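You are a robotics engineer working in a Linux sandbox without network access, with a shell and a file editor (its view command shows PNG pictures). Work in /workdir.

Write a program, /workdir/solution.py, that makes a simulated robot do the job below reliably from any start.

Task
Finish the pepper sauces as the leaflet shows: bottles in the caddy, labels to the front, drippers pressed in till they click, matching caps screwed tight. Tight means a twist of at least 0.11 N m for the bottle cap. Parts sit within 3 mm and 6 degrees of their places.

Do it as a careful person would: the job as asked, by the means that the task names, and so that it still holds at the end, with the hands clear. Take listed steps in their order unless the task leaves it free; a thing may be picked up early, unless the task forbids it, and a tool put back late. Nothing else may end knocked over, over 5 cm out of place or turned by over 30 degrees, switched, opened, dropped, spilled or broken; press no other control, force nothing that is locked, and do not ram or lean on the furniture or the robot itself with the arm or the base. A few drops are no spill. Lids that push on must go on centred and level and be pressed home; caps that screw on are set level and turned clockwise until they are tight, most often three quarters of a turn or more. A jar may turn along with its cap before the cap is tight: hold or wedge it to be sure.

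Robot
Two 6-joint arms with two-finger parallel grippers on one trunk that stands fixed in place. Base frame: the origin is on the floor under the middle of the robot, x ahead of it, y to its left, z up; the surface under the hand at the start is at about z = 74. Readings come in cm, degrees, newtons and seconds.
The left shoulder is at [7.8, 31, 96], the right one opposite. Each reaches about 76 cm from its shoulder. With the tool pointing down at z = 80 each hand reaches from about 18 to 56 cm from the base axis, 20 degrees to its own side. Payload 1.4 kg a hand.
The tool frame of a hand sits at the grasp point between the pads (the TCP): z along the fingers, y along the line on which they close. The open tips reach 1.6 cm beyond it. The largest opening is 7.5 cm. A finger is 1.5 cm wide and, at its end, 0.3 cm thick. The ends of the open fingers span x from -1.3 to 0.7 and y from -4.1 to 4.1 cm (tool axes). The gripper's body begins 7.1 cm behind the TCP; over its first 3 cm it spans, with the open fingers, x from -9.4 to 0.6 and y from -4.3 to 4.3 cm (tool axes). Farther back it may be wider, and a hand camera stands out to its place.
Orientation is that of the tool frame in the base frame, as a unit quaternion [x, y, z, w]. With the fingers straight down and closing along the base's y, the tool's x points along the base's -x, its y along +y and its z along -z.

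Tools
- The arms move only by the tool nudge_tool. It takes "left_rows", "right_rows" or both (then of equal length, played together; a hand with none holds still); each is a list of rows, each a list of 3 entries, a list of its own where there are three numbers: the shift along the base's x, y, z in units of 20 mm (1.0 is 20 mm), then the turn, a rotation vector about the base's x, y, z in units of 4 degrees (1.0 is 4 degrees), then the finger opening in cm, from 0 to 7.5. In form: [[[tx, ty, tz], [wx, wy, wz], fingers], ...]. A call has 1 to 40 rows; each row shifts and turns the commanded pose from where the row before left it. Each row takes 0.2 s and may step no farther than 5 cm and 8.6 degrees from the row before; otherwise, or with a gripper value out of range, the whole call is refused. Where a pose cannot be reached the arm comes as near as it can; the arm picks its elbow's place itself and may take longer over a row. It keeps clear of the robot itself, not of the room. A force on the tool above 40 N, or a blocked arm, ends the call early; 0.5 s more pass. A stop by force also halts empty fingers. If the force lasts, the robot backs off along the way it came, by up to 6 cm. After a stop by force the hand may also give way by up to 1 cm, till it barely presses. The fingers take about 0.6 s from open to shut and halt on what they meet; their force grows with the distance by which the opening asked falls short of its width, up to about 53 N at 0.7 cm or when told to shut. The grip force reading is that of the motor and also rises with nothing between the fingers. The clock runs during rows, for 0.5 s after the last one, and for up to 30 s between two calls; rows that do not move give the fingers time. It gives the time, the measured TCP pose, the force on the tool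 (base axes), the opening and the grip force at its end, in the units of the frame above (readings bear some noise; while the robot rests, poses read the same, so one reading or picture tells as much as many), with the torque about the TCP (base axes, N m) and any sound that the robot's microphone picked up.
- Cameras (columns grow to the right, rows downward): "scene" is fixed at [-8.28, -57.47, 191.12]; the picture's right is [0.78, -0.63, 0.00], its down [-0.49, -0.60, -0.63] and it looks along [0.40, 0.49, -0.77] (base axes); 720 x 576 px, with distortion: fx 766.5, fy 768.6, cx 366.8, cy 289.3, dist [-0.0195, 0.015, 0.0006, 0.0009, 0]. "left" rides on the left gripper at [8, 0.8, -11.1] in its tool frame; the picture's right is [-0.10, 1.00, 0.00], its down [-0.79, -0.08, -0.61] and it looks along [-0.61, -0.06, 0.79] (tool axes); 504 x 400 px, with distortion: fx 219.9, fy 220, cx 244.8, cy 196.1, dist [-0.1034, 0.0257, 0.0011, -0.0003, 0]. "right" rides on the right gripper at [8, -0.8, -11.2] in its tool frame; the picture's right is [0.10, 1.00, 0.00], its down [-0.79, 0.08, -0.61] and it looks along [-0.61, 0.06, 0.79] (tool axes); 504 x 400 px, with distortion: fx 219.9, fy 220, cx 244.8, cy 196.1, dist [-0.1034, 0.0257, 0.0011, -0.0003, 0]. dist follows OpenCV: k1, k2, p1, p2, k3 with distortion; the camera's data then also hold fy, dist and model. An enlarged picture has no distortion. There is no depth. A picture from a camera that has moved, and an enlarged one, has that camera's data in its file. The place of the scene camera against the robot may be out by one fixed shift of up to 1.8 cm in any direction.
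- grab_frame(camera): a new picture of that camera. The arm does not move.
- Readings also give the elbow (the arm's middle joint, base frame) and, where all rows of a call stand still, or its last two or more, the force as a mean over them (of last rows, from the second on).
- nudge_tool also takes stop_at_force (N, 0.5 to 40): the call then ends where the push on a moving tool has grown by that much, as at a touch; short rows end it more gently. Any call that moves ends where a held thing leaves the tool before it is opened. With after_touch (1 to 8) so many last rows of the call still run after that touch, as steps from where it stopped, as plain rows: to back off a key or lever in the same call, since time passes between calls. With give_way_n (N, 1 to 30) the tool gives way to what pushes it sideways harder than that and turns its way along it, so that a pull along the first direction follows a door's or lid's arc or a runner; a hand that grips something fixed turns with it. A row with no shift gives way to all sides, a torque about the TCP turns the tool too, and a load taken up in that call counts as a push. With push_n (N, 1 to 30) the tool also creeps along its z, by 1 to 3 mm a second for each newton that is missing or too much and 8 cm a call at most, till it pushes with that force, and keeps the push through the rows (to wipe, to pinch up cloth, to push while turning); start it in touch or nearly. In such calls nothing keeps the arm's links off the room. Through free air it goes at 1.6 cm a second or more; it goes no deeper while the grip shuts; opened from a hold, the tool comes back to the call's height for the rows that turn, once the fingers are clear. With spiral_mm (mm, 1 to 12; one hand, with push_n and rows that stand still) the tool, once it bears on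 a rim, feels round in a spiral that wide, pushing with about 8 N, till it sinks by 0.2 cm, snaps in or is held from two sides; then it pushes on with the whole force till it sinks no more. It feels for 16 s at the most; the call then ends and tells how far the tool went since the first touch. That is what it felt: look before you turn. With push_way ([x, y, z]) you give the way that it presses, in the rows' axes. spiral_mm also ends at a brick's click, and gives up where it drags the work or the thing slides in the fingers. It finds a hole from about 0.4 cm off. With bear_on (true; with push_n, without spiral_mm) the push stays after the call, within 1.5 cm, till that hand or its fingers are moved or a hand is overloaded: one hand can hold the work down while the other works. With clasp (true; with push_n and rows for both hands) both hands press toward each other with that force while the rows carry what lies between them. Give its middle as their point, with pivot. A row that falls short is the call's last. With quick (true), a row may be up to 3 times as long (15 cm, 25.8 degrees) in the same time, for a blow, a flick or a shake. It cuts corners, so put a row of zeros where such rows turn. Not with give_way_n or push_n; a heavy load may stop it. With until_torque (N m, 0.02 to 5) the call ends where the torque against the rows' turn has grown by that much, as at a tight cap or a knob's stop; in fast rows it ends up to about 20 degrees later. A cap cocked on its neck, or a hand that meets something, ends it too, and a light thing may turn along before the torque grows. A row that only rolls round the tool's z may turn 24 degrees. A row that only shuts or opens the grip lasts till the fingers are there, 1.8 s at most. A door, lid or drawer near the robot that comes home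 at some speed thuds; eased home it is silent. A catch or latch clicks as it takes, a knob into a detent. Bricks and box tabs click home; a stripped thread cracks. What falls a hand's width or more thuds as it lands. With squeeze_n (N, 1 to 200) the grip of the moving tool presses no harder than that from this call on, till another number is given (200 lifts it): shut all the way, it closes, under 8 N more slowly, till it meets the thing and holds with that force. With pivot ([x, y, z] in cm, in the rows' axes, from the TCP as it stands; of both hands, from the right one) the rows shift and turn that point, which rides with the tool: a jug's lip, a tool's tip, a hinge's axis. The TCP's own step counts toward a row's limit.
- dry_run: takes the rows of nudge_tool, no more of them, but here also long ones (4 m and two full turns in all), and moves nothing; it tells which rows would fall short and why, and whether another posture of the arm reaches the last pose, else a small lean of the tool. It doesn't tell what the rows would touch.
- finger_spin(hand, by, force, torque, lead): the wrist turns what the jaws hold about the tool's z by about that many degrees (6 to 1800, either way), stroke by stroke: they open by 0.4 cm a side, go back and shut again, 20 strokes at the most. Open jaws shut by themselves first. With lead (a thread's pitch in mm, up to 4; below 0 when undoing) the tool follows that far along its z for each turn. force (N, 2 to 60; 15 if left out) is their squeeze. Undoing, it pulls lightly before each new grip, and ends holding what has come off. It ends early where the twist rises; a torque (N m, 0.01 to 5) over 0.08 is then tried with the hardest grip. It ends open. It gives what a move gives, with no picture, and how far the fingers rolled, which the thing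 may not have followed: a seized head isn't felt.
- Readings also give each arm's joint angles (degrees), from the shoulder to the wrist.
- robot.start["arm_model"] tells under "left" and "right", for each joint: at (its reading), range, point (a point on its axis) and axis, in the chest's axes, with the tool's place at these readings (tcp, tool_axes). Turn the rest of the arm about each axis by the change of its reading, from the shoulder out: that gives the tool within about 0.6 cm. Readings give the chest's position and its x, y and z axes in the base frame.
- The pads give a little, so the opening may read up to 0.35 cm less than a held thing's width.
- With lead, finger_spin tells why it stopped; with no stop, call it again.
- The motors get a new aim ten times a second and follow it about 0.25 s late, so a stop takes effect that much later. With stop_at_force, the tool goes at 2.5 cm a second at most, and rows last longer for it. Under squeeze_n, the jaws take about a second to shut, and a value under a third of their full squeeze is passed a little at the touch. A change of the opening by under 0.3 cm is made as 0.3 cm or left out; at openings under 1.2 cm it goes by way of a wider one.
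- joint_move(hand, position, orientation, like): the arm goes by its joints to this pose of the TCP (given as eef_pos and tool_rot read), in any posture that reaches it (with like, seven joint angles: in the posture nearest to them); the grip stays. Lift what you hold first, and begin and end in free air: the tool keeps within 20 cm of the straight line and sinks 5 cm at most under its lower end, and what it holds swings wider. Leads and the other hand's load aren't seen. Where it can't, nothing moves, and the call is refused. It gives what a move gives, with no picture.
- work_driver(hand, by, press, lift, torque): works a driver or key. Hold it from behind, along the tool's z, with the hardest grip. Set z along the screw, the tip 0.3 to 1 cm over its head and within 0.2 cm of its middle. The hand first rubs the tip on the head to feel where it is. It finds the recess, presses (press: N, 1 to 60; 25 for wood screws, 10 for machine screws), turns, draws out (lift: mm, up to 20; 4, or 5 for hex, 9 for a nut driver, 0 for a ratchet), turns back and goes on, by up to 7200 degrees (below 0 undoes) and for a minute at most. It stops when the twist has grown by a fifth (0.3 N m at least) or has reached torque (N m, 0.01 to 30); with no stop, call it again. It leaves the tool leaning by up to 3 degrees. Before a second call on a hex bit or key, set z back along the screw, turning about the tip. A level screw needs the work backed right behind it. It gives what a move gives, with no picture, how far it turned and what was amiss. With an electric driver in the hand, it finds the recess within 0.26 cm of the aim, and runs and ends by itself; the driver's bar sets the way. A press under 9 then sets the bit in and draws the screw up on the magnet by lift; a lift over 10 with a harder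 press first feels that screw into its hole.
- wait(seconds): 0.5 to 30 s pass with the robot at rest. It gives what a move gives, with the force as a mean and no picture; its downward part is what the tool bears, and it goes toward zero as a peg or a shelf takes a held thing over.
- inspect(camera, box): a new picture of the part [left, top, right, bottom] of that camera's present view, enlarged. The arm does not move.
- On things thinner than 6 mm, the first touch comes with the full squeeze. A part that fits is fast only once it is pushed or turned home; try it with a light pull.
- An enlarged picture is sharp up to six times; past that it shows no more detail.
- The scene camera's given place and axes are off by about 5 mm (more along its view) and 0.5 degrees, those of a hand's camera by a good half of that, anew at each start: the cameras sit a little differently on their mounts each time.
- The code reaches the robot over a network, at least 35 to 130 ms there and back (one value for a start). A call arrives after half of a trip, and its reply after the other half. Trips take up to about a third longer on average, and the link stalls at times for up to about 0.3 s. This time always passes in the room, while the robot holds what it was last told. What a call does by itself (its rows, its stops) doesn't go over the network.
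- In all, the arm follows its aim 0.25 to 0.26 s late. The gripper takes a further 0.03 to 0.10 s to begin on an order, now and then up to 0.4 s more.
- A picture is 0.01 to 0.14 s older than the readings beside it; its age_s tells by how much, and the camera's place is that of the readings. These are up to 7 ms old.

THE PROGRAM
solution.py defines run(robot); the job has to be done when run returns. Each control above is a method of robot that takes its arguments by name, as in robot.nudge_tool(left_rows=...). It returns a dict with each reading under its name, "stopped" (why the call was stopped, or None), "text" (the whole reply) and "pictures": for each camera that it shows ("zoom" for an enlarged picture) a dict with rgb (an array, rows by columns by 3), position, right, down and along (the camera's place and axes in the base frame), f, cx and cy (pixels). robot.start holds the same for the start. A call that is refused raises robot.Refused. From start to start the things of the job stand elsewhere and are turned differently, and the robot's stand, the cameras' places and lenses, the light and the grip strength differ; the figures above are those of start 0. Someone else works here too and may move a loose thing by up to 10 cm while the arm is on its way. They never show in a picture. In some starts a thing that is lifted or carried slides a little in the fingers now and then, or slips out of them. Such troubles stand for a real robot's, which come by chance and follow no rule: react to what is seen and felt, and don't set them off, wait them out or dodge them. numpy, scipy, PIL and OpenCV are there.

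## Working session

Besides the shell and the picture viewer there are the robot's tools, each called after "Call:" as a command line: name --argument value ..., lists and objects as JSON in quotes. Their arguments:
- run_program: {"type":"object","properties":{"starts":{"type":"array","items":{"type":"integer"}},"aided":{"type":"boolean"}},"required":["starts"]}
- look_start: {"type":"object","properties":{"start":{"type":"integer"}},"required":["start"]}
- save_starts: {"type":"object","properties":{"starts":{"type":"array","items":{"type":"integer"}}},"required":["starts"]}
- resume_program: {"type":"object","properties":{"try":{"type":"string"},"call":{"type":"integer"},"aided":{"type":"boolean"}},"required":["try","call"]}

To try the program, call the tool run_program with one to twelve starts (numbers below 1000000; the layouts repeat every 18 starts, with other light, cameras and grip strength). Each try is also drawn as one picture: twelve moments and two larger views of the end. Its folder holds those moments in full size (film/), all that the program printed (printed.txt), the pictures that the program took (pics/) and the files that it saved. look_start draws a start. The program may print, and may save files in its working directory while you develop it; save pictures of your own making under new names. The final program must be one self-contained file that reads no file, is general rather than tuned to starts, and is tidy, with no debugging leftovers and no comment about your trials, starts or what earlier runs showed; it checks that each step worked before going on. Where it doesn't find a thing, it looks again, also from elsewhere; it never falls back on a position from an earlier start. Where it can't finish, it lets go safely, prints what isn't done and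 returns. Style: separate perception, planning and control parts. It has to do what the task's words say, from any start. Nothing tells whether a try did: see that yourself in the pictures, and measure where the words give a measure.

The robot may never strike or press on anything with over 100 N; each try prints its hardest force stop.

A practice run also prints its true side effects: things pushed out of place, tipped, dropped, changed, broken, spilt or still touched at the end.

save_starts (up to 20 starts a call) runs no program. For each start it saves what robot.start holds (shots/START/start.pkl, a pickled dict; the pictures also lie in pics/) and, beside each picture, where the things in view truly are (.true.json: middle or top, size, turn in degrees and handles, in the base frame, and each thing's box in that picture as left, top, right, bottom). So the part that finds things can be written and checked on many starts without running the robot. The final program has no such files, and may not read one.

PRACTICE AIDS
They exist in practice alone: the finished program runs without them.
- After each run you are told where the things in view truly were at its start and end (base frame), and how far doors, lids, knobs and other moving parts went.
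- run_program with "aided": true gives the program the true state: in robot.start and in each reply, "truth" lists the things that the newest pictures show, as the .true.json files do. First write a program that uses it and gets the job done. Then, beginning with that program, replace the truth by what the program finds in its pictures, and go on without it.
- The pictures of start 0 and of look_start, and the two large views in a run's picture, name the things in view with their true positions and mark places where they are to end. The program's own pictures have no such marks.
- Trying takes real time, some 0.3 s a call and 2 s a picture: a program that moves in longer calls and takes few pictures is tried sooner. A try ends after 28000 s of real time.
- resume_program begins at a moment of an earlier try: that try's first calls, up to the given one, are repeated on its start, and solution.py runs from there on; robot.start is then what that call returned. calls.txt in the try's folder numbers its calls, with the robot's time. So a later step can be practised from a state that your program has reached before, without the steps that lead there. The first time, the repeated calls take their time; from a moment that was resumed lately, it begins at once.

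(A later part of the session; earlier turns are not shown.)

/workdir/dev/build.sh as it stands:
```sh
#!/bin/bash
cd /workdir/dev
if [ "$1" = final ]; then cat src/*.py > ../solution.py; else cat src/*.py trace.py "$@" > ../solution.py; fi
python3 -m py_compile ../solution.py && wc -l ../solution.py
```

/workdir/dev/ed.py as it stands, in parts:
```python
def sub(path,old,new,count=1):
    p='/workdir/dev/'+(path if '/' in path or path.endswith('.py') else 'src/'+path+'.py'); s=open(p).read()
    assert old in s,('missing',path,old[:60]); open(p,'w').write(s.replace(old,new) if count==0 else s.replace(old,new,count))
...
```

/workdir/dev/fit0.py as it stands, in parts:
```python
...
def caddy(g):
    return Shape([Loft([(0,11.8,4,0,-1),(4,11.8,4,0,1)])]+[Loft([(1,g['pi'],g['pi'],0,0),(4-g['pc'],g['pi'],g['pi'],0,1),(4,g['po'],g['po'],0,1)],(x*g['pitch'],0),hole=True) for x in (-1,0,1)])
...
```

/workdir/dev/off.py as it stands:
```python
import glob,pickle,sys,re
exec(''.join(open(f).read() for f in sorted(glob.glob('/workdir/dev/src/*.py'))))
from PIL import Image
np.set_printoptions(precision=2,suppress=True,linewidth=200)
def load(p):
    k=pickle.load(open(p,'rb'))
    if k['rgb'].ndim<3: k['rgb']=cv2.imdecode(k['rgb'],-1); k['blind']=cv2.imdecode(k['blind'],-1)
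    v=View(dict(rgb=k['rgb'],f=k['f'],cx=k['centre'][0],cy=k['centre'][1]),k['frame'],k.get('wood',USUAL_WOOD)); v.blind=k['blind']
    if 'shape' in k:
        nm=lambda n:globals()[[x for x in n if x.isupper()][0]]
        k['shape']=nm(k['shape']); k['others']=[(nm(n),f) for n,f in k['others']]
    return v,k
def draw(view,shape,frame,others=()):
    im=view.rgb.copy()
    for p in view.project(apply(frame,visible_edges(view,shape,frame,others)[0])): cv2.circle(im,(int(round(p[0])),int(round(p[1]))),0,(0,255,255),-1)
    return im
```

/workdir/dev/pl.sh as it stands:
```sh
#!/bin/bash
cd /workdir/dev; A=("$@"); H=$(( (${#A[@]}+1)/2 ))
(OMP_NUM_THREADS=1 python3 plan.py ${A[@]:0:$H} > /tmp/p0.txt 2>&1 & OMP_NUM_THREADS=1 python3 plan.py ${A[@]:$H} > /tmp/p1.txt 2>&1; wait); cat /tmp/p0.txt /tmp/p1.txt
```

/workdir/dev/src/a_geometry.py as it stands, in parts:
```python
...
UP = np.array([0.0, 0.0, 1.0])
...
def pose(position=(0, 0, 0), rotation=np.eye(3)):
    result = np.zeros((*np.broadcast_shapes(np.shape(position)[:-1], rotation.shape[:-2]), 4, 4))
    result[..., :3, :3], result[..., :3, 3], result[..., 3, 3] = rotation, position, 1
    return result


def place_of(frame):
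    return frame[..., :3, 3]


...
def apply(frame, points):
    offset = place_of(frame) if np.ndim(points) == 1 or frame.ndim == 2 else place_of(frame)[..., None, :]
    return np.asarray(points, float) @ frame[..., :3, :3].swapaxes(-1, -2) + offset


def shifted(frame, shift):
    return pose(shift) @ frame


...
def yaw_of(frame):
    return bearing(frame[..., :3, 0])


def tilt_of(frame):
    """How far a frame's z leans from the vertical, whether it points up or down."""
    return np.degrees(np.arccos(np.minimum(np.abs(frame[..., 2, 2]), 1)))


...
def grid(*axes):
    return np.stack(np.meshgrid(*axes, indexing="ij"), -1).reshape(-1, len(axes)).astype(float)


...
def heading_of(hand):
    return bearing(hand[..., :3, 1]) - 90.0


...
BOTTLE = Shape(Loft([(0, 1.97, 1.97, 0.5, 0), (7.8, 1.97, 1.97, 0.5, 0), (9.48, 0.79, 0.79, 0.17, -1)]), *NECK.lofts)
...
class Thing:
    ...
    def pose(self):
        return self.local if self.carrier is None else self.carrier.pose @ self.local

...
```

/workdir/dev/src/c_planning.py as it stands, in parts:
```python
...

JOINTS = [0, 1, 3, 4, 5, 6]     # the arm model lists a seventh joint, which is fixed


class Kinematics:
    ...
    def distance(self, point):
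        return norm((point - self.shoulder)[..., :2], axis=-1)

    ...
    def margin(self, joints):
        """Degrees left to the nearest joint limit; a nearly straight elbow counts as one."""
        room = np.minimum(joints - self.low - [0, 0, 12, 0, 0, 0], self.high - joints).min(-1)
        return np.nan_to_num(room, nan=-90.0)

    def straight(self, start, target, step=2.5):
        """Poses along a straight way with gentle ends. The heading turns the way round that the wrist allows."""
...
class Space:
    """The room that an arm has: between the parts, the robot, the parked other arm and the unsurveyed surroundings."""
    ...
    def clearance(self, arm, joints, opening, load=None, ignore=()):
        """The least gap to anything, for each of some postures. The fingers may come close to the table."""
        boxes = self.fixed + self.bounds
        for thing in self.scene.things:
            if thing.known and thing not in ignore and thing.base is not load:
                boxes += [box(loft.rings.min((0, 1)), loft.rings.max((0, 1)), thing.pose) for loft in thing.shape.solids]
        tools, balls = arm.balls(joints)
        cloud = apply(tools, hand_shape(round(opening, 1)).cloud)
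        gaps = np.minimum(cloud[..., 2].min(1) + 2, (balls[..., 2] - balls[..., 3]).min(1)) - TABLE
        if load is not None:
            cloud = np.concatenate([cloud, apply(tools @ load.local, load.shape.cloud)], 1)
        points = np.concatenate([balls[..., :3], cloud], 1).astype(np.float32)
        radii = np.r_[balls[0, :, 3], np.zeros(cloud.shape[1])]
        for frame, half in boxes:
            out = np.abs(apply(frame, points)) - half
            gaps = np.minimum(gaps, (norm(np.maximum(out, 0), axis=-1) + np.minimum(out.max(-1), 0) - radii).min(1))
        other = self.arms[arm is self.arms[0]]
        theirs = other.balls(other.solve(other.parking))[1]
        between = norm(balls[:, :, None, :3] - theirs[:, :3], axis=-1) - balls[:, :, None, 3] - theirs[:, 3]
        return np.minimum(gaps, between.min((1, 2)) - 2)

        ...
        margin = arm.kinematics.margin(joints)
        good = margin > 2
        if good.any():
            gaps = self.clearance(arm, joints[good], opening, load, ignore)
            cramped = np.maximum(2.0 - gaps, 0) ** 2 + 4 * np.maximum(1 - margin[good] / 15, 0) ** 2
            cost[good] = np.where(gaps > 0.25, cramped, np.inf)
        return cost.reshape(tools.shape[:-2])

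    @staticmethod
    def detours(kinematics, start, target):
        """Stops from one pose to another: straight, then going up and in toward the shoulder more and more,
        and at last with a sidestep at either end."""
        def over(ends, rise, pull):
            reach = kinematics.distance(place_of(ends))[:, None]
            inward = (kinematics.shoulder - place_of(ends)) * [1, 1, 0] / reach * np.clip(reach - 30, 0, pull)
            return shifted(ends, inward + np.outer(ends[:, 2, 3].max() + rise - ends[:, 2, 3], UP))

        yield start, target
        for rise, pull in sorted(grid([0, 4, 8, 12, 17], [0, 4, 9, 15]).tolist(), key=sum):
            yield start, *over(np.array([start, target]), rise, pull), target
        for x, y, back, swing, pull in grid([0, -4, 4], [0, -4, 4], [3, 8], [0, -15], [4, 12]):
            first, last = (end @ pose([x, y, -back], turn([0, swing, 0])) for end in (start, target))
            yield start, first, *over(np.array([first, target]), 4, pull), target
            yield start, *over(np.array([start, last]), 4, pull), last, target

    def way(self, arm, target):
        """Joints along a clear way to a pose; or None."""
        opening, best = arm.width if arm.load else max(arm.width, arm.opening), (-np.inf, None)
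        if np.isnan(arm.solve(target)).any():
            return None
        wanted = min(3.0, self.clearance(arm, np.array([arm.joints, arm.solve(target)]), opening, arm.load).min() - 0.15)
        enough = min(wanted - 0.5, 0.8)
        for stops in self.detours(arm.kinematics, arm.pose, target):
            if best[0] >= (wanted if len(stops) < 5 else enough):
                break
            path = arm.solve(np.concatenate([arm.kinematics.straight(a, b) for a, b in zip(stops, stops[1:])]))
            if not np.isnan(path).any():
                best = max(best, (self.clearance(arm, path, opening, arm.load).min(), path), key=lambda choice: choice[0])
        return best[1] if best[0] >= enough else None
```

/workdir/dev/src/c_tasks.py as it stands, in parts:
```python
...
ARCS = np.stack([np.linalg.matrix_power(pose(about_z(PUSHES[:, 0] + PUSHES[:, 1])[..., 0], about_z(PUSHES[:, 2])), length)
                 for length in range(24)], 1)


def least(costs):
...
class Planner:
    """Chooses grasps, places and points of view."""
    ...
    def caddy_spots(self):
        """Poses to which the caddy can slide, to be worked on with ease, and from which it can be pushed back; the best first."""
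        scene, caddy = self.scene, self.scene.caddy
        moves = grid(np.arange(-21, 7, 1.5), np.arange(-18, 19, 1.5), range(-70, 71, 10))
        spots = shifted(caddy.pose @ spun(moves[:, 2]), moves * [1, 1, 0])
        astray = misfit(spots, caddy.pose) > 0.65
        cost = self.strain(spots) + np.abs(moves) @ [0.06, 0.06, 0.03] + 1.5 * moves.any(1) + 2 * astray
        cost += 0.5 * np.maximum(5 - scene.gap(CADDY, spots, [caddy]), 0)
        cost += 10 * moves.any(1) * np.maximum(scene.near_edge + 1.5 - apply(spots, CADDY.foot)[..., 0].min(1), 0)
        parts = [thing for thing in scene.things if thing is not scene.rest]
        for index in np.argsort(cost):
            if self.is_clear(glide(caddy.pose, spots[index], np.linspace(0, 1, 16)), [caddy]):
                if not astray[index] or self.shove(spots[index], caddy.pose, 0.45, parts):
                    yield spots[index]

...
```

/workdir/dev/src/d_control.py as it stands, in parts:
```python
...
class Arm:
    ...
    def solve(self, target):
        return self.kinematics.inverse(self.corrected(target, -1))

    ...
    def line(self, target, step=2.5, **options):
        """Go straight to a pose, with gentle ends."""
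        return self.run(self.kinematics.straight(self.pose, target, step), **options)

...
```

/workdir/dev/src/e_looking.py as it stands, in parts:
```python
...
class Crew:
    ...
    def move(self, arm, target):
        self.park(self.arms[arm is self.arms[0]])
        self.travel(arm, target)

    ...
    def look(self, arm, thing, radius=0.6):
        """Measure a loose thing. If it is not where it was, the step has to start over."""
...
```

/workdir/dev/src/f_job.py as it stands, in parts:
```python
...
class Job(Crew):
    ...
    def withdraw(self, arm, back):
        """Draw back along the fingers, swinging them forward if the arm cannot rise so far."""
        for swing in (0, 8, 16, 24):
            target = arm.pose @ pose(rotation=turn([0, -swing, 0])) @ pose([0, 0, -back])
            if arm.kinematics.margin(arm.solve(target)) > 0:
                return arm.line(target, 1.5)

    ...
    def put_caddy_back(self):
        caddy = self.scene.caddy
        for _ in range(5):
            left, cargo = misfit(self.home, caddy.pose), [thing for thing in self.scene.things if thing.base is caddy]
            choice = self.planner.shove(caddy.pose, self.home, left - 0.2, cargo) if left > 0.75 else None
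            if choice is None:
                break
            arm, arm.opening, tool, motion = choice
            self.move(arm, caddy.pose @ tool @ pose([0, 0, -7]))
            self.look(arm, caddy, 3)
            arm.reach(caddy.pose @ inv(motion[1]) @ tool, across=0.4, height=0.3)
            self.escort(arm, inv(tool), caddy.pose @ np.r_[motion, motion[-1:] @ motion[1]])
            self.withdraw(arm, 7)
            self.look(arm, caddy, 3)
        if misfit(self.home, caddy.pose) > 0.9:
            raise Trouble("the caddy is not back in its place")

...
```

```bash
cd /workdir/dev; cat trace.py; cat plan.py
```

```text
# ---- development tracing (not part of the final program) ----
import time as _time; _t0=_time.time()
import pickle as _pk, collections as _co, traceback as _tb, builtins as _bi
from PIL import Image as _Im
np.set_printoptions(precision=2,suppress=True,linewidth=200)
_log=open('log.txt','w'); _S=dict(n=0,calls=0,clock=0,job=None,text='',truth={},force=None); _ring=_co.deque(maxlen=10)
def LOG(*a): _bi.print('[%d %.0f]'%(_S['calls'],_time.time()-_t0),*a,file=_log,flush=True)
_said=set()
def print(*a):
    LOG('PRINT',*a); t=' '.join(str(x) for x in a)[:110]
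    if t not in _said and len(_said)<5: _said.add(t); _bi.print(t)
def _draw(view,shape,frame,others,name):
    im=view.rgb.copy()
    im[cv2.morphologyEx(view.blind,cv2.MORPH_GRADIENT,np.ones((2,2),np.uint8))>0]=(90,90,255)
    for p in view.project(apply(frame,visible_edges(view,shape,frame,others)[0])): cv2.circle(im,(int(round(p[0])),int(round(p[1]))),0,(0,255,255),-1)
    cv2.putText(im,name,(4,14),0,0.5,(255,255,255),1); return im
def _dump():
    while _ring:
        n,view,shape,guess,fit,others,wood,vf=_ring.popleft(); view.frame=vf
        nm=[k for k,v in globals().items() if v is shape]
        _Im.fromarray(_draw(view,shape,fit.frame,others,'%d sh%.2f'%(n,fit.share))).save('v%04d.jpg'%n,quality=90)
        _pk.dump(dict(rgb=cv2.imencode('.png',view.rgb)[1],f=view.f,centre=view.centre,frame=view.frame,blind=cv2.imencode('.png',view.blind)[1],wood=wood,T=fit.frame,guess=guess,shape=nm,others=[([k for k,v in globals().items() if v is s],f) for s,f in others]),open('k%04d.pkl'%n,'wb'))
_last={}
_fe=fit_edges
def fit_edges(view,shape,guess,slack,others=(),*a,**k):
    f=_fe(view,shape,guess,slack,others,*a,**k); _last.update(view=view,shape=shape,guess=guess,fit=f,others=others); return f
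def _note(arm,view,shape,guess,fit,others):
    _S['n']+=1; _ring.append((_S['n'],view,shape,guess,fit,others,arm.wood if arm else None,view.frame))
    if ALL: _dump()
ALL=False
_ex=Scene.examine
def _examine(self,view,thing,guess,*a):
    f=_ex(self,view,thing,guess,*a); arm=min(_S['job'].arms,key=lambda a:norm(place_of(a.pose@a.mount)-view.eye))
    _note(arm,view,thing.shape,guess,f,self.around(thing,f.frame))
    LOG('  v%d examine'%_S['n'],arm.side[0],thing.name,'r%.1f sc %.2f sh %.2f n %d'%(a[0],f.score,f.share,f.count),'at',place_of(f.frame),'moved',place_of(f.frame-guess),'yaw %.1f tilt %.1f'%(yaw_of(f.frame),tilt_of(f.frame)),'err',arm.error.round(1))
    return f
Scene.examine=_examine
_cu=Crew.close_up
for _n in ('track_held','track_standing'):
    def _mk(f):
        def g(*a): r=f(*a); _last['fit']=r; return r
        return g
    setattr(Scene,_n,_mk(getattr(Scene,_n)))
def _close(self,arm,thing,*a,**k):
    g=thing.pose; ok=_cu(self,arm,thing,*a,**k); f=_last['fit']; _note(arm,_last['view'],_last['shape'],g,f,_last['others'])
    held=thing.carrier is arm
    LOG('  v%d close'%_S['n'],thing.name,'held' if held else '',ok,'sh %.2f n %d'%(f.share,f.count),'moved',place_of(f.frame-g),'turn',turn_of(f.frame@inv(g)).round(1),'tilt %.1f'%tilt_of(f.frame),'local',place_of(thing.local))
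    return ok
Crew.close_up=_close
_tk=Arm.take
def _take(self,reply):
    _tk(self,reply); _S['clock']=reply['clock']; _S['force']=np.array(reply[self.side+'_force'])
    ex=[l[:140] for l in reply['text'].split('\n') if 'heard' in l]
    if reply['stopped'] or ex: LOG('    reply',(reply['stopped'] or '')[:70],ex,'force',_S['force'],'width',self.width)
Arm.take=_take
def _wrap(cls,name,show=lambda self,r,*a,**k:'',before=False):
    f=getattr(cls,name)
    def g(self,*a,**k):
        if before: LOG(name,*[getattr(x,'name',getattr(x,'side',x if isinstance(x,str) else '')) for x in a])
        r=f(self,*a,**k); s=show(self,r,*a,**k)
        if s: LOG('   ',name,s)
        return r
    setattr(cls,name,g)
def _hp(T): return '%s h%.0f t%.0f'%(place_of(T).round(1),wrap(heading_of(T)),tilt_of(T))
for _n in 'survey put_caddy_back set_bottle set_dripper set_cap tighten pick put_down slide read_front visit find_again align finish'.split(): _wrap(Job,_n,before=True)
_wrap(Crew,'travel',lambda s,r,arm,T:arm.side[0]+' '+_hp(T)+' miss %s'%arm.miss(T,np.zeros(3))[0])
_wrap(Arm,'settle',lambda s,r,T,point=(0,0,0),**k:'' if r else 'missed %s %s'%s.miss(T,np.array(point,float)))
_wrap(Arm,'grip',lambda s,r,*a:'%s -> %.2f at %s'%(a,r,_hp(s.pose)))
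_wrap(Arm,'sweep',lambda s,r,T,*a,**k:'%d %s miss %s %s F %s'%(r[0][-1],' '.join('%.0f'%(100*t) for t in r[1]),*s.miss(T[r[0][-1]],np.zeros(3)),_S['force']))
_wrap(Job,'tighten',lambda s,r,c:'TURNED %.0f'%c.turned)
_wrap(Planner,'shove',lambda s,r,A,T,tol,ig:tol!=0.45 and 'from %s %.0f goal %s %.0f '%(place_of(s.scene.caddy.pose),yaw_of(s.scene.caddy.pose),place_of(T),yaw_of(T))+(r and '%s %s by %s %.0f'%(r[0].side,_hp(s.scene.caddy.pose@r[2]),place_of(r[3][-1]),yaw_of(r[3][-1])) or 'none'))
_wrap(Arm,'lower',lambda s,r,*a,**k:'%s force %s'%(place_of(s.pose),_S['force']))
_wrap(Arm,'calibrate',lambda s,r:'%s %s %s'%(s.side,r,place_of(s.mount-s.given_mount)))
_wrap(Scene,'read_faces',lambda s,r,v,t:str(t.faces))
_wrap(Job,'see_neck',lambda s,r,*a:str(r-[0,0,BOTTLE_TOP]))
_wrap(Job,'survey',lambda s,r:'edge %.1f'%s.scene.near_edge)
_wrap(Planner,'grasp',lambda s,r,t,*a:r and '%.1f %s %s'%(r[0],r[1].side,_hp(t.pose@r[2])))
_wrap(Planner,'stroke',lambda s,r,t:r and '%s t%.0f %.0f %.0f'%(r[0].side,r[1],r[2][0],r[2][-1]))
_wrap(Planner,'slide_grip',lambda s,r,T:'to %s %.0f strain %.1f '%(place_of(T),yaw_of(T),s.strain(T))+(r and '%s %s'%(r[0].side,_hp(s.scene.caddy.pose@r[2])) or 'none'))
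_rec=Job.recover
def _recover(self,t): LOG('RECOVER',t,''.join(_tb.format_list(_tb.extract_tb(t.__traceback__)[1:])).count('\n') and [f.name+':%d'%f.lineno for f in _tb.extract_tb(t.__traceback__) if f.name!='g']); _dump(); return _rec(self,t)
Job.recover=_recover
_ji=Job.__init__
def _init(self,robot):
    _S['job']=self
    class P:
        start=robot.start; Refused=robot.Refused
        def __getattr__(_,n):
            def call(**k):
                _S['calls']+=1; return getattr(robot,n)(**k)
            return call
    _ji(self,P())
Job.__init__=_init
_run=run
def run(robot):
    try: _run(robot)
    except Exception:
        LOG(_tb.format_exc()); _dump(); raise
    finally: _bi.print('wall %.0f cpu %.0f fits %d'%(_time.time()-_t0,_time.process_time(),_S['n']))
# offline: run the job's logic with a perfect arm and perfect perception
import sys,time
exec(open('/workdir/dev/off.py').read())
LAY=pickle.load(open('/workdir/dev/lay.pkl','rb'))
EDGE=pickle.load(open('/workdir/dev/edge.pkl','rb'))
LAY[11].append(dict(name='bottle cap',centre=[45,-32,75.7],yaw=0))
class Ref(Exception): pass
class Rob:
    Refused=Ref
    def __init__(s,n): s.start=pickle.load(open('/workdir/shots/%d/start.pkl'%n,'rb'))
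def setj(a,j): a.joints=np.array(j); a.read=a.kinematics.forward(a.joints)[0]
def follow(a,path,free=True,**o):
    if 'stop_at_force' in o and a.load is not None and a.load.shape is DRIPPER: a.snapped=True; return False
    setj(a,path[-1]); N['moves']+=1; N['rows']+=len(path); return True
def jog(a,step,free=True,**o): setj(a,a.joints+step); return True
def sweep(a,tools,idle=None,limit=np.inf):
    a.run(tools); tight=False
    if idle is not None: N['turn']+=4*len(tools); tight=N['turn']>720
    if tight: N['turn']=0
    return [len(tools)-1],[0.3*tight]
def grip(a,opening,squeeze=None):
    a.opening=a.width=float(opening)
    if opening==0: a.width=N['want']
    return a.width
Arm.follow,Arm.jog,Arm.sweep,Arm.grip=follow,jog,sweep,grip
Arm.relax=lambda a:None; Arm.view=lambda a,*x:None; Arm.calibrate=lambda a:True
def measure(c,arm,thing,*a,**k):
    for r in c.scene.things:
        if r.seated and r.base is thing: r.local=r.seat
    return True
Crew.measure=measure; Crew.close_up=lambda *a,**k:True
def wrapf(cls,name,pre=None,post=None):
    f=getattr(cls,name)
    def g(s,*a,**k):
        if pre: pre(s,*a,**k)
        r=f(s,*a,**k)
        if post: post(s,r,*a,**k)
        return r
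    setattr(cls,name,g)
def pre_app(s,arm,thing,grip,grasp):
    N['want']=grip.width; T=thing.pose@grasp
    N['log'].append('%s%s t%.0f w%.0f r%.0f'%(arm.side[0].upper(),''.join(w[0] for w in thing.name.split()),tilt_of(T),arm.kinematics.twist(T),arm.kinematics.distance(place_of(T))) if thing.shape is not DRIPPER else arm.side[0].upper()+'d t%.0f'%tilt_of(T))
wrapf(Job,'approach',pre_app)
wrapf(Job,'put_down',lambda s,*a:N['log'].append('DOWN'))
wrapf(Job,'slide',None,lambda s,r,T:N['log'].append('SLIDE>%.0f,%.0f,%.0f s%.1f'%(*place_of(T)[:2],yaw_of(T),s.planner.strain(T)) if r else '-'))
def post_st(s,r,cap): N['want']=2.9; N['log'].append(r and '%s%.0ft%d'%(r[0].side[0],r[2][0]-r[2][-1],r[1]) or 'NOSTROKE')
wrapf(Planner,'stroke',None,post_st)
wrapf(Planner,'shove',None,lambda s,r,A,T,tol,ig:tol==0.45 or N['log'].append(r and 'PUSH%s%d>%.2f'%(r[0].side[0],len(r[3]),misfit(s.scene.caddy.pose@r[3][-1],T)) or 'NOPUSH'))
def survey(c):
    sc=c.scene; L=N['lay']; g=lambda n:[t for t in L if n in t['name']]
    P=lambda t:upright(t['centre'],t['yaw'])
    sc.caddy.put(P(g('caddy')[0])); sc.caddy.faces[0]=1
    for col,t in zip(COLOURS,g('sauce bottle')): sc.bottles[col].put(P(t)); sc.bottles[col].faces[0]=1
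    for col,t in zip(COLOURS,g('cap')): sc.caps[col].put(P(t))
    d=[t for t in L if t['name']=='dripper']; sc.rest.put(upright(np.mean([t['centre'] for t in d],0),d[0]['yaw']))
    N['log'].append('s%.1f'%c.planner.strain(sc.caddy.pose)); sc.near_edge=min(min(apply(t.pose,t.shape.foot)[:,0].min() for t in sc.loose())-1,EDGE[n%18]+3)
    c.space.fence()
    for a in c.arms: c.travel(a,a.parking)
Crew.survey=survey
def lay(n):
    import copy
    L=copy.deepcopy(LAY[n%18])
    if n>=18:
        r=np.random.default_rng(n); b=[t for t in L if 'sauce bottle' in t['name']]
        cs=[t['centre'] for t in b]
        for t,k in zip(b,r.permutation(3)): t['yaw']=r.uniform(-180,180); t['centre']=cs[k]
    return L
for n in map(int,sys.argv[1:]):
    N=dict(moves=0,rows=0,turn=0,log=[],lay=lay(n)); t0=time.time(); msgs=[]
    _p=print; print=lambda *a:msgs.append(str(a[-1]))
    try: und=Job(Rob(n%18)).do()
    except Exception as e: und=[1]; msgs.append(repr(e))
    print=_p
    print(n,'OK' if not und else 'FAIL %d'%len(und),'%.0fs'%(time.time()-t0),'|'.join(k if c==1 else '%s*%d'%(k,c) for k,c in((k,len(list(g))) for k,g in itertools.groupby(N['log']))),sorted(set(msgs)),flush=True)
```

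```bash
cd /workdir/dev; ./pl.sh 0 11 2 5
```

```text
0 FAIL 1 14s s44.1|Lc t20 w-30 r55|SLIDE>43,4,-93 s7.5|Lrb t15 w50 r33|Lyb t25 w-5 r50|Lgb t25 w9 r56|Rd t24|Rd t18|Rd t0|Rgc t30 w-85 r46|l132t0|Ryc t20 w-86 r50|l132t10|Rrc t40 w-12 r63|r132t10|NOPUSH*6 ['the caddy is not back in its place']
11 FAIL 1 15s s21.3|Rc t20 w-63 r53|SLIDE>43,-9,-94 s1.6|Rrb t15 w-20 r47|Lyb t25 w-36 r38|Lgb t15 w-34 r45|Rd t0|Rd t6|Rd t0|Rrc t10 w-12 r39|r132t0|Rgc t10 w4 r48|r132t10|Ryc t30 w-9 r54|r132t0|NOPUSH*6 ['the caddy is not back in its place']
2 FAIL 9 35s s6.1|Lc t20 w40 r44|SLIDE>44,0,-72 s3.4|Rrb t25 w54 r52|Lyb t15 w-17 r31|Lyb t15 w73 r31|Lyb t35 w-17 r31|Lyb t35 w73 r31|Lyb t7 w-17 r31|Lyb t15 w73 r31|Lgb t15 w-6 r49|Lgb t35 w-6 r49|Lgb t7 w-96 r49|Lgb t7 w-6 r49|Lgb t35 w-6 r49|Lgb t7 w-96 r49|Lyb t35 w-17 r31|Lyb t35 w73 r31|Lyb t7 w-17 r31|Lyb t15 w73 r31|Lyb t35 w-17 r31|Lyb t35 w73 r31|Lgb t7 w-6 r49|Lgb t35 w-6 r49|Lgb t7 w-96 r49|Lgb t7 w-6 r49|Lgb t35 w-6 r49|Lgb t15 w84 r49 ['the right arm has no clear way']
5 OK 16s s35.0|Rc t20 w-52 r51|SLIDE>41,-3,-67 s0.3|Lyb t15 w21 r46|Rrb t45 w-56 r60|Lgb t25 w-54 r52|Ld t12|Rd t0*2|Rgc t10 w-98 r38|l132t0|Rrc t10 w-76 r50|r132t0|Ryc t30 w-8 r57|r132t0|PUSHl15>0.08 []
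```

```bash
cd /workdir/dev; cat > /tmp/dbg1.py <<'EOF'
import sys
src=open('/workdir/dev/plan.py').read()
pre,post=src.split("for n in map(int,sys.argv[1:]):")
exec(pre)
_sh=Planner.shove
def shove(s,start,goal,tol,ig):
    r=_sh(s,start,goal,tol,ig)
    if r or tol!=0.45: sys.stdout.write('%s %s %.0f tol %.2f %s\n'%(place_of(start),place_of(goal),yaw_of(start),tol,r and (r[0].side,r[1],place_of(start@r[2]),heading_of(start@r[2]),len(r[3]))))
    return r
Planner.shove=shove
exec("for n in map(int,sys.argv[1:]):"+post)
EOF
OMP_NUM_THREADS=1 python3 /tmp/dbg1.py 0 11 2>&1 | cut -c1-200 | uniq
```

```text
[42.8  4.3 74. ] [53.3  5.8 74. ] -93 tol 0.45 ('left', 7.0, array([37.49,  4.58, 77.28]), np.float64(-3.000000000000014), 12)
[42.33  4.23 74.  ] [53.3  5.8 74. ] -91 tol 2.02 None
0 FAIL 1 14s s44.1|Lc t20 w-30 r55|SLIDE>43,4,-93 s7.5|Lrb t15 w50 r33|Lyb t25 w-5 r50|Lgb t25 w9 r56|Rd t24|Rd t18|Rd t0|Rgc t30 w-85 r46|l132t0|Ryc t20 w-86 r50|l132t10|Rrc t40 w-12 r63|r132t10|NOPU
[42.8 -9.4 74. ] [50.3 -7.9 74. ] -94 tol 0.45 ('left', 7.0, array([37.5 , -9.03, 77.28]), np.float64(-4.0), 9)
[42.29 -9.5  74.  ] [50.3 -7.9 74. ] -92 tol 1.43 None
11 FAIL 1 15s s21.3|Rc t20 w-63 r53|SLIDE>43,-9,-94 s1.6|Rrb t15 w-20 r47|Lyb t25 w-36 r38|Lgb t15 w-34 r45|Rd t0|Rd t6|Rd t0|Rrc t10 w-12 r39|r132t0|Rgc t10 w4 r48|r132t10|Ryc t30 w-9 r54|r132t0|NOPU
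```

```bash
cd /workdir/dev; cat > /tmp/dbg1.py <<'EOF'
import sys
src=open('/workdir/dev/plan.py').read()
pre,post=src.split("for n in map(int,sys.argv[1:]):")
exec(pre)
_ec=Planner.escort_cost
done=[0]
def ec(s,arm,tools,opening,path,ignore):
    r=_ec(s,arm,tools,opening,path,ignore)
    if len(ignore)>3 and len(ignore)<10+1 and s.scene.caps['red'].seated and done[0]<8:
        done[0]+=1
        along = path[np.linspace(0, len(path) - 1, 4).astype(int), None] @ tools.reshape(-1, 4, 4)
        stops = np.stack([*along, *(along[[0, -1]] @ pose([0, 0, -7]))])
        j=arm.solve(stops.reshape(-1,4,4)); m=arm.kinematics.margin(j)
        g=np.full(len(m),np.nan); g[m>-90]=s.space.clearance(arm,j[m>-90],opening,ignore=ignore)
        sys.stdout.write('%s\n%s\n%s\n'%(arm.side,m.reshape(6,-1).T.round(0),g.reshape(6,-1).T.round(1)))
    return r
Planner.escort_cost=ec
exec("for n in map(int,sys.argv[1:]):"+post)
EOF
OMP_NUM_THREADS=1 python3 /tmp/dbg1.py 11 2>&1 | cut -c1-200 | head -40
```

```text
left
[[55. 60. 69. 71. 53. 68.]
 [50. 56. 66. 72. 48. 60.]
 [46. 52. 64. 66. 43. 54.]]
[[ 3.4  3.4  3.4  3.4 -0.1  8.7]
 [ 2.   2.   2.   2.  -1.   6.9]
 [ 0.6  0.6  0.6  0.6 -1.6  5. ]]
right
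[[41. 50. 53. 50. 37. 46.]
 [37. 46. 48. 45. 33. 43.]
 [34. 43. 43. 40. 28. 38.]]
[[ 3.4  3.4  3.4  3.4 -0.1  8.7]
 [ 2.   2.   2.   2.  -1.   6.9]
 [ 0.6  0.6  0.6  0.6 -1.6  5. ]]
left
[[55. 62. 70. 70. 53. 70.]
 [50. 58. 67. 71. 48. 62.]
 [46. 54. 65. 67. 43. 55.]]
[[ 3.4  3.4  3.4  3.4 -0.1  8.7]
 [ 2.   2.   2.   2.  -1.   6.9]
 [ 0.6  0.6  0.6  0.6 -1.6  5. ]]
right
[[41. 53. 53. 50. 37. 48.]
 [37. 50. 48. 45. 33. 43.]
 [34. 47. 43. 40. 28. 38.]]
[[ 3.4  3.4  3.4  3.4 -0.1  8.7]
 [ 2.   2.   2.   2.  -1.   6.9]
 [ 0.6  0.6  0.6  0.6 -1.6  5. ]]
left
[[55. 59. 67. 70. 53. 71.]
 [50. 55. 64. 71. 48. 64.]
 [46. 51. 61. 68. 43. 57.]]
[[ 3.4  3.4  3.4  3.4 -0.1  8.7]
 [ 2.   2.   2.   2.  -1.   6.9]
 [ 0.6  0.6  0.6  0.6 -1.6  5. ]]
right
[[41. 49. 54. 51. 37. 50.]
 [37. 45. 50. 47. 33. 44.]
 [34. 42. 45. 42. 28. 39.]]
[[ 3.4  3.4  3.4  3.4 -0.1  8.7]
```

```bash
cd /workdir/dev; cat > /tmp/e.py <<'EOF'
exec(open('/workdir/dev/ed.py').read())
sub('c_tasks.py','stops = np.stack([*along, *(along[[0, -1]] @ pose([0, 0, -7]))])','stops = np.stack([*along, *(along[[0, -1]] @ STANDOFF)])')
sub('c_tasks.py','''                 for length in range(24)], 1)
''','''                 for length in range(24)], 1)
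STANDOFF = pose([-2, 0, -6])    # from where the fingers come in to push
''')
sub('f_job.py','self.move(arm, caddy.pose @ tool @ pose([0, 0, -7]))','self.move(arm, caddy.pose @ tool @ STANDOFF)')
sub('f_job.py','''            self.withdraw(arm, 7)
            self.look(arm, caddy, 3)
        if misfit''','''            arm.line(arm.pose @ STANDOFF, 1.5)
            self.look(arm, caddy, 3)
        if misfit''')
EOF
python3 /tmp/e.py; cat ed.py; cat > /tmp/dbg2.py <<'EOF'
import sys
src=open('/workdir/dev/plan.py').read()
pre,post=src.split("for n in map(int,sys.argv[1:]):")
exec(pre)
_w=Space.way
def way(s,arm,target):
    r=_w(s,arm,target)
    if r is None:
        w=sys.stdout.write
        w('%s at %s h %.0f t %.0f joints %s low %s high %s\n'%(arm.side,place_of(arm.pose),heading_of(arm.pose),tilt_of(arm.pose),arm.joints,arm.kinematics.low,arm.kinematics.high))
        w('start gap %s\n'%s.clearance(arm,arm.joints[None],arm.width))
        for stops in list(s.detours(arm.kinematics,arm.pose,target))[:30]:
            path=arm.solve(np.concatenate([arm.kinematics.straight(a, b) for a, b in zip(stops, stops[1:])]))
            ok=~np.isnan(path).any(1)
            g=np.full(len(path),np.nan); g[ok]=s.clearance(arm,path[ok],arm.width)
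            w(' '.join('%.1f'%x for x in g[:20])+'\n')
        raise SystemExit
    return r
Space.way=way
exec("for n in map(int,sys.argv[1:]):"+post)
EOF
./build.sh; OMP_NUM_THREADS=1 python3 /tmp/dbg2.py 2 2>&1 | cut -c1-200 | head -40
```

```text
def sub(path,old,new,count=1):
    p='/workdir/dev/'+(path if '/' in path or path.endswith('.py') else 'src/'+path+'.py'); s=open(p).read()
    assert old in s,('missing',path,old[:60]); open(p,'w').write(s.replace(old,new) if count==0 else s.replace(old,new,count))
def between(path,a,b,new):
    p='/workdir/dev/'+(path if path.endswith('.py') else 'src/'+path+'.py'); s=open(p).read()
    i=s.index(a); j=s.index(b,i+1) if b else len(s); open(p,'w').write(s[:i]+new+s[j:])
2040 ../solution.py
right at [45.49 -4.28 87.85] h -70 t 25 joints [ 36.62  55.32  45.92  86.5  113.84 108.58] low [-148.  -88.    2.  -88.    2. -118.] high [173. 118. 175.  88. 178. 118.]
start gap [2.03]
1.2 0.7 1.0 1.3 2.2 3.6 5.3 7.3 9.5 11.8 14.1 12.1 10.4 9.3 8.9 9.0 9.1 9.4 9.7 10.0
nan nan nan nan nan nan nan nan nan nan nan nan nan nan 14.5 15.5 16.0 16.3 14.2 12.5
1.9 nan nan nan nan nan nan nan nan nan nan nan nan 14.6 15.4 16.0 16.3 14.9 12.8 11.3
nan nan nan nan nan nan nan nan nan nan nan nan nan nan nan nan nan nan nan nan
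nan nan nan nan nan nan nan nan nan nan nan nan nan nan nan nan nan nan 16.2 16.4
nan nan nan nan nan nan nan nan nan nan nan nan nan nan nan nan nan nan nan nan
1.7 2.0 nan nan nan nan nan nan nan nan nan nan nan 15.6 16.0 16.3 16.5 14.3 12.2 10.9
nan nan nan nan nan nan nan nan nan nan nan nan nan nan nan nan nan nan nan nan
nan nan nan nan nan nan nan nan nan nan nan nan nan nan nan nan nan nan nan nan
1.8 nan nan nan nan nan nan nan nan nan nan nan nan nan nan nan nan nan 16.4 16.5
1.5 1.6 2.5 3.5 5.1 7.2 nan nan nan nan nan nan nan nan nan 16.4 15.7 15.0 14.2 12.2
nan nan nan nan nan nan nan nan nan nan nan nan nan nan nan nan nan nan nan nan
1.8 nan nan nan nan nan nan nan nan nan nan nan nan nan nan nan nan nan nan nan
nan nan nan nan nan nan nan nan nan nan nan nan nan nan nan nan nan nan nan nan
1.6 1.7 2.6 3.7 5.1 nan nan nan nan nan nan nan nan nan nan nan nan nan nan nan
1.9 nan nan nan nan nan nan nan nan nan nan nan nan nan nan nan nan nan nan nan
nan nan nan nan nan nan nan nan nan nan nan nan nan nan nan nan nan nan nan nan
1.6 1.9 2.9 nan nan nan nan nan nan nan nan nan nan nan nan nan nan nan nan nan
1.9 nan nan nan nan nan nan nan nan nan nan nan nan nan nan nan nan nan nan nan
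1.7 2.0 nan nan nan nan nan nan nan nan nan nan nan nan nan nan nan nan nan nan
1.8 nan nan nan nan nan nan nan nan nan nan nan nan nan nan nan nan nan nan nan
nan nan nan nan nan nan nan nan nan nan nan nan nan nan nan nan nan nan nan 16.3
nan nan nan nan nan nan nan nan nan nan nan nan nan nan nan nan nan nan nan nan
nan nan nan nan nan nan nan nan nan nan nan nan nan nan nan nan nan nan nan 16.5
1.7 2.1 nan nan nan nan nan nan nan nan nan nan nan nan nan nan nan nan nan nan
nan nan nan nan nan nan nan nan nan nan nan nan nan nan nan nan nan nan nan 16.3
nan nan nan nan nan nan nan nan nan nan nan nan nan nan nan nan nan nan nan nan
nan nan nan nan nan nan nan nan nan nan nan nan nan nan nan nan nan nan nan nan
1.7 2.1 nan nan nan nan nan nan nan nan nan nan nan nan nan nan nan nan nan nan
nan nan nan nan nan nan nan nan nan nan nan nan nan nan nan nan nan nan nan nanTraceback (most recent call last):
  File "/tmp/e.py", line 2, in <module>
    sub('c_tasks.py','stops = np.stack([*along, *(along[[0, -1]] @ pose([0, 0, -7]))])','stops = np.stack([*along, *(along[[0, -1]] @ STANDOFF)])')
    ~~~^^^^^^^^^^^^^^^^^^^^^^^^^^^^^^^^^^^^^^^^^^^^^^^^^^^^^^^^^^^^^^^^^^^^^^^^^^^^^^^^^^^^^^^^^^^^^^^^^^^^^^^^^^^^^^^^^^^^^^^^^^^^^^^^^^^^^^^^^^^^
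  File "<string>", line 2, in sub
FileNotFoundError: [Errno 2] No such file or directory: '/workdir/dev/c_tasks.py'
```

```bash
cd /workdir/dev; cp -r src src_old5; cat > /tmp/e.py <<'EOF'
exec(open('/workdir/dev/ed.py').read())
sub('c_tasks','stops = np.stack([*along, *(along[[0, -1]] @ pose([0, 0, -7]))])','stops = np.stack([*along, *(along[[0, -1]] @ STANDOFF)])')
sub('c_tasks','''                 for length in range(24)], 1)
''','''                 for length in range(24)], 1)
STANDOFF = pose([-2, 0, -6])    # from where the fingers come in to push
''')
sub('f_job','self.move(arm, caddy.pose @ tool @ pose([0, 0, -7]))','self.move(arm, caddy.pose @ tool @ STANDOFF)')
sub('f_job','''            self.withdraw(arm, 7)
            self.look(arm, caddy, 3)
        if misfit''','''            arm.line(arm.pose @ STANDOFF, 1.5)
            self.look(arm, caddy, 3)
        if misfit''')
between('c_planning','''    @staticmethod
    def detours''',None,'''    @staticmethod
    def detours(kinematics, start, target):
        """Poses along ways from one pose to another: straight, then going up and in toward the shoulder more and more."""
        ends = np.array([start, target])
        reach = kinematics.distance(place_of(ends))[:, None]
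        yield kinematics.straight(start, target)
        for rise, pull in sorted(grid([0, 4, 8, 12, 17], [0, 4, 9, 15]).tolist(), key=sum):
            inward = (kinematics.shoulder - place_of(ends)) * [1, 1, 0] / reach * np.clip(reach - 30, 0, pull)
            stops = start, *shifted(ends, inward + np.outer(ends[:, 2, 3].max() + rise - ends[:, 2, 3], UP)), target
            yield np.concatenate([kinematics.straight(a, b) for a, b in zip(stops, stops[1:])])

    @staticmethod
    def escapes(kinematics, start, goal, gaps):
        """Ways by the joints alone that leave both ends farther and farther, each time to where there is most room."""
        steps = np.random.default_rng(0).normal(0, (4, 7, 9, 9, 6, 6), (120, 6))
        out, back = [start], [goal]
        for _ in range(5):
            for leg in (out, back):
                ways = np.linspace(leg[-1], np.clip(leg[-1] + steps, kinematics.low + 3, kinematics.high - 3), 5)[1:]
                room = gaps(ways.reshape(-1, 6)).reshape(4, -1)
                leg += list(ways[:, np.argmax(3 * np.minimum(room.min(0), 2) + np.minimum(room[-1], 10))])
            between = np.linspace(out[-1], back[-1], int(np.abs(out[-1] - back[-1]).max() / 3.5) + 2)
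            yield np.vstack([out, between, back[::-1]])

    def way(self, arm, target):
        """Joints along a clear way to a pose; or None."""
        gaps = functools.partial(self.clearance, arm, opening=arm.width if arm.load else max(arm.width, arm.opening), load=arm.load)
        goal, best = arm.solve(target), (-np.inf, None)
        if np.isnan(goal).any():
            return None
        wanted = min(3.0, gaps(np.array([arm.joints, goal])).min() - 0.15)
        enough = min(wanted - 0.5, 0.8)
        for paths, bar in ((map(arm.solve, self.detours(arm.kinematics, arm.pose, target)), wanted),
                           (self.escapes(arm.kinematics, arm.joints, goal, gaps), enough)):
            while best[0] < bar and (path := next(paths, None)) is not None:
                if not np.isnan(path).any():
                    best = max(best, (gaps(path).min(), path), key=lambda choice: choice[0])
        return best[1] if best[0] >= enough else None
''')
sub('c_planning','''            cloud = np.concatenate([cloud, apply(tools @ load.local, load.shape.cloud)], 1)
''','''            cloud = np.concatenate([cloud, apply(tools @ load.local, load.shape.cloud)], 1)
            gaps = np.minimum(gaps, SPILL - tilt_of(tools @ load.local) if load.shape is BOTTLE else np.inf)
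''')
sub('c_planning','''which is fixed
''','''which is fixed
SPILL = 30.0                    # how far an open bottle may lean
''')
EOF
python3 /tmp/e.py; ./build.sh; ./pl.sh 0 11 2 1 3 4 5 6 7 8 9 10 12 13 14 15 16 17
```

```text
2050 ../solution.py
0 OK 14s s44.1|Lc t20 w-30 r55|SLIDE>41,3,-83 s3.9|Lrb t15 w50 r33|Lyb t25 w-5 r50|Lgb t25 w9 r56|Rd t18|Rd t0|Rd t12|Rgc t20 w-85 r46|l132t0|Ryc t20 w-86 r50|l132t0|Rrc t40 w-12 r63|r132t0|PUSHl15>0.44 []
11 FAIL 1 15s s21.3|Rc t20 w-63 r53|SLIDE>40,-9,-104 s0.7|Rrb t15 w-20 r47|Lyb t15 w-36 r38|Lgb t15 w-34 r45|Rd t0|Rd t6|Rd t0|Rrc t10 w-12 r39|r132t0|Rgc t10 w-11 r48|r132t10|Ryc t30 w-9 r54|r132t0|NOPUSH*6 ['the caddy is not back in its place']
2 OK 15s s6.1|Lc t20 w40 r44|SLIDE>44,0,-72 s3.4|Rrb t25 w54 r52|Lyb t15 w-17 r31|Lgb t15 w-6 r49|Ld t18|Rd t0|Rd t12|Rgc t20 w-84 r33|l132t0|Rrc t30 w-10 r51|r132t10|Ryc t40 w4 r54|r132t10 []
1 FAIL 1 15s s19.4|Rc t20 w-18 r56|SLIDE>40,-6,-77 s0.5|Lyb t15 w41 r43|Lrb t25 w23 r48|Lgb t25 w-45 r55|Rd t0*3|Rrc t10 w29 r49|r132t0|Rgc t30 w-43 r58|l132t0|Ryc t40 w-28 r62|r132t0|NOPUSH*6 ['the caddy is not back in its place']
3 OK 15s s6.7|Lc t20 w44 r37|SLIDE>40,5,-66 s2.9|Lrb t15 w-64 r28|Lyb t7 w-72 r37|Lgb t15 w-102 r43|Ld t18|Rd t12|Rd t0|Rrc t10 w48 r43|r132t10|Rgc t30 w-2 r46|l132t0|Ryc t30 w-0 r49|l132t0 []
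4 OK 17s s0.2|Lyb t15 w96 r17|Lrb t15 w-32 r37|Lgb t25 w-69 r37|Ld t12|Rd t0*2|Rrc t0 w-107 r31|r132t0|Rgc t10 w-95 r32|l132t0|Ryc t30 w-13 r38|l132t0 []
5 OK 17s s35.0|Rc t20 w-52 r51|SLIDE>41,-3,-67 s0.3|Lyb t15 w21 r46|Rrb t45 w-56 r60|Lgb t25 w-54 r52|Ld t12|Rd t0*2|Rgc t10 w-98 r38|l132t0|Rrc t10 w-76 r50|r132t0|Ryc t30 w-8 r57|r132t0|PUSHl15>0.08 []
6 OK 18s s1.6|Lrb t15 w36 r24|Lyb t7 w-64 r32|Lgb t45 w-28 r45|Rd t18|Rd t0*2|Ryc t10 w81 r28|l132t0|Rrc t10 w-94 r33|r132t10|Rgc t30 w6 r35|l132t0 []
7 OK 14s s24.6|Lc t20 w-25 r53|SLIDE>41,1,62 s5.7|Lrb t15 w64 r36|Lgb t25 w13 r50|Lyb t15 w-13 r51|Rd t0|Ld t24|Rd t12|Rgc t10 w-97 r50|r132t0|Ryc t20 w-8 r54|l132t10|Rrc t30 w-11 r55|l132t0|PUSHl12>0.42 []
8 OK 17s s17.5|Rc t20 w-43 r51|SLIDE>43,-7,-71 s1.3|Rrb t15 w-25 r51|Lyb t15 w-15 r50|DOWN|Lyb t15 w87 r36|Lgb t15 w16 r52|Rd t0*3|Rgc t10 w-79 r45|r132t10|Ryc t10 w8 r51|r132t0|Rrc t30 w-1 r61|r132t0|PUSHl12>0.41 []
9 OK 13s s4.0|Rrb t15 w-59 r43|Lgb t15 w37 r39|Lyb t25 w-41 r49|Rd t0*2|Rd t12|Ryc t10 w6 r41|r132t10|Rgc t10 w-86 r42|r132t10|Rrc t30 w5 r48|r132t10 []
10 OK 15s s3.1|Lrb t15 w-4 r34|Lyb t15 w-7 r36|Lgb t15 w-45 r45|Rd t0|Rd t18|Rd t0|Ryc t10 w-68 r40|l132t0|Rgc t20 w-87 r41|l132t0|Rrc t30 w-8 r51|r132t0 []
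12 OK 17s s12.0|Lc t20 w10 r53|SLIDE>41,-7,-77 s0.7|Rrb t15 w-15 r48|Lgb t15 w-72 r44|Lyb t15 w70 r44|Rd t0*3|Ryc t10 w-8 r36|r132t0|Rgc t10 w-4 r40|l132t0|Rrc t10 w-99 r44|r132t0|PUSHl9>0.47 []
13 OK 14s s4.3|Lc t20 w20 r41|SLIDE>39,-0,-95 s1.8|Lrb t15 w-60 r27|Lyb t7 w30 r39|Lgb t15 w-44 r40|Rd t0|Rd t18|Rd t0|Rgc t20 w-28 r38|l132t0|Rrc t10 w-97 r47|r132t0|Ryc t40 w19 r54|r132t0 []
14 OK 15s s14.8|Lc t20 w59 r43|SLIDE>40,3,-56 s1.4|Lrb t15 w-77 r33|Lyb t15 w-33 r35|Lgb t15 w-8 r53|Rd t12*2|Rd t0|Ryc t10 w-10 r53|l132t0|Rgc t20 w-68 r53|l132t0|Rrc t40 w-4 r64|r132t10|PUSHl11>0.17 []
15 OK 18s s4.1|Lgb t15 w-70 r28|Lrb t15 w-47 r36|Lyb t15 w-7 r39|Ld t0*3|Rgc t20 w-95 r34|l132t0|Lrc t20 w-31 r56|l132t10|Lyc t10 w-16 r49|l132t0 []
16 OK 19s s0.0|Lrb t15 w-56 r23|Lyb t15 w15 r38|DOWN|Lyb t15 w92 r29|Lgb t7 w-116 r41|Rd t0*3|Rrc t10 w-93 r32|r132t0|Rgc t30 w-1 r45|l132t0|Ryc t30 w-11 r46|r132t0 []
17 OK 17s s5.3|Lc t20 w67 r50|SLIDE>44,-5,-72 s1.4|Rrb t25 w32 r56|Lyb t15 w33 r33|DOWN|Lyb t15 w31 r31|Lgb t15 w-59 r51|Rd t0*2|Rd t12|Ryc t10 w-28 r44|r132t10|Rrc t10 w-106 r49|r132t0|Rgc t30 w-4 r52|l132t10 []
```

```bash
cd /workdir/dev; cat > /tmp/e.py <<'EOF'
exec(open('/workdir/dev/ed.py').read())
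sub('c_tasks','self.shove(spots[index], caddy.pose, 0.45, parts)','self.shove(shifted(spots[index], [-1.5, 0, 0]), caddy.pose, 0.45, parts)')
EOF
python3 /tmp/e.py; ./build.sh; ./pl.sh 0 11 1 5 7 8 12 14 | cut -c1-330
```

```text
2050 ../solution.py
0 OK 13s s44.1|Lc t20 w-30 r55|SLIDE>43,3,-83 s5.0|Lrb t15 w50 r33|Lyb t25 w-5 r50|Lgb t25 w9 r56|Rd t24|Rd t0|Rd t12|Rgc t20 w-85 r46|l132t0|Ryc t20 w-26 r50|l132t10|Rrc t40 w-12 r63|r132t10|PUSHl15>0.50 []
11 OK 14s s21.3|Rc t20 w-63 r53|SLIDE>41,-9,-104 s1.3|Rrb t15 w-20 r47|Lyb t15 w-36 r38|Lgb t15 w-34 r45|Rd t0|Rd t6|Rd t0|Rrc t10 w-12 r39|r132t0|Rgc t10 w-11 r48|r132t10|Ryc t30 w-9 r54|r132t0|PUSHl11>0.22 []
1 OK 14s s19.4|Rc t20 w-18 r56|SLIDE>41,-6,-77 s0.7|Lyb t15 w41 r43|Lrb t25 w23 r48|Lgb t25 w-45 r55|Rd t0*3|Rrc t10 w29 r49|r132t0|Rgc t30 w-43 r58|l132t0|Ryc t40 w2 r62|r132t0|PUSHl15>0.07 []
5 OK 16s s35.0|Rc t20 w-52 r51|SLIDE>41,-3,-67 s0.3|Lyb t15 w21 r46|Rrb t45 w-56 r60|Lgb t25 w-54 r52|Ld t12|Rd t0*2|Rgc t10 w-98 r38|l132t0|Rrc t10 w-76 r50|r132t0|Ryc t30 w-8 r57|r132t0|PUSHl15>0.08 []
7 OK 14s s24.6|Lc t20 w-25 r53|SLIDE>41,1,62 s5.7|Lrb t15 w64 r36|Lgb t25 w13 r50|Lyb t15 w-13 r51|Rd t0|Ld t24|Rd t12|Rgc t10 w-97 r50|r132t0|Ryc t20 w-8 r54|l132t10|Rrc t30 w-11 r55|l132t0|PUSHl12>0.42 []
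8 OK 17s s17.5|Rc t20 w-43 r51|SLIDE>43,-7,-71 s1.3|Rrb t15 w-25 r51|Lyb t15 w-15 r50|DOWN|Lyb t15 w87 r36|Lgb t15 w16 r52|Rd t0*3|Rgc t10 w-79 r45|r132t10|Ryc t10 w8 r51|r132t0|Rrc t30 w-1 r61|r132t0|PUSHl12>0.41 []
12 OK 17s s12.0|Lc t20 w10 r53|SLIDE>42,-7,-77 s1.0|Rrb t15 w-15 r48|Lgb t15 w-72 r44|Lyb t15 w70 r44|Rd t0*3|Ryc t10 w-8 r36|r132t0|Rgc t10 w-4 r40|l132t10|Rrc t10 w96 r44|r132t0|PUSHl8>0.58 []
14 OK 15s s14.8|Lc t20 w59 r43|SLIDE>40,3,-56 s1.4|Lrb t15 w-77 r33|Lyb t15 w-33 r35|Lgb t15 w-8 r53|Rd t12*2|Rd t0|Ryc t10 w-10 r53|l132t0|Rgc t20 w-68 r53|l132t0|Rrc t40 w-4 r64|r132t10|PUSHl11>0.17 []
```

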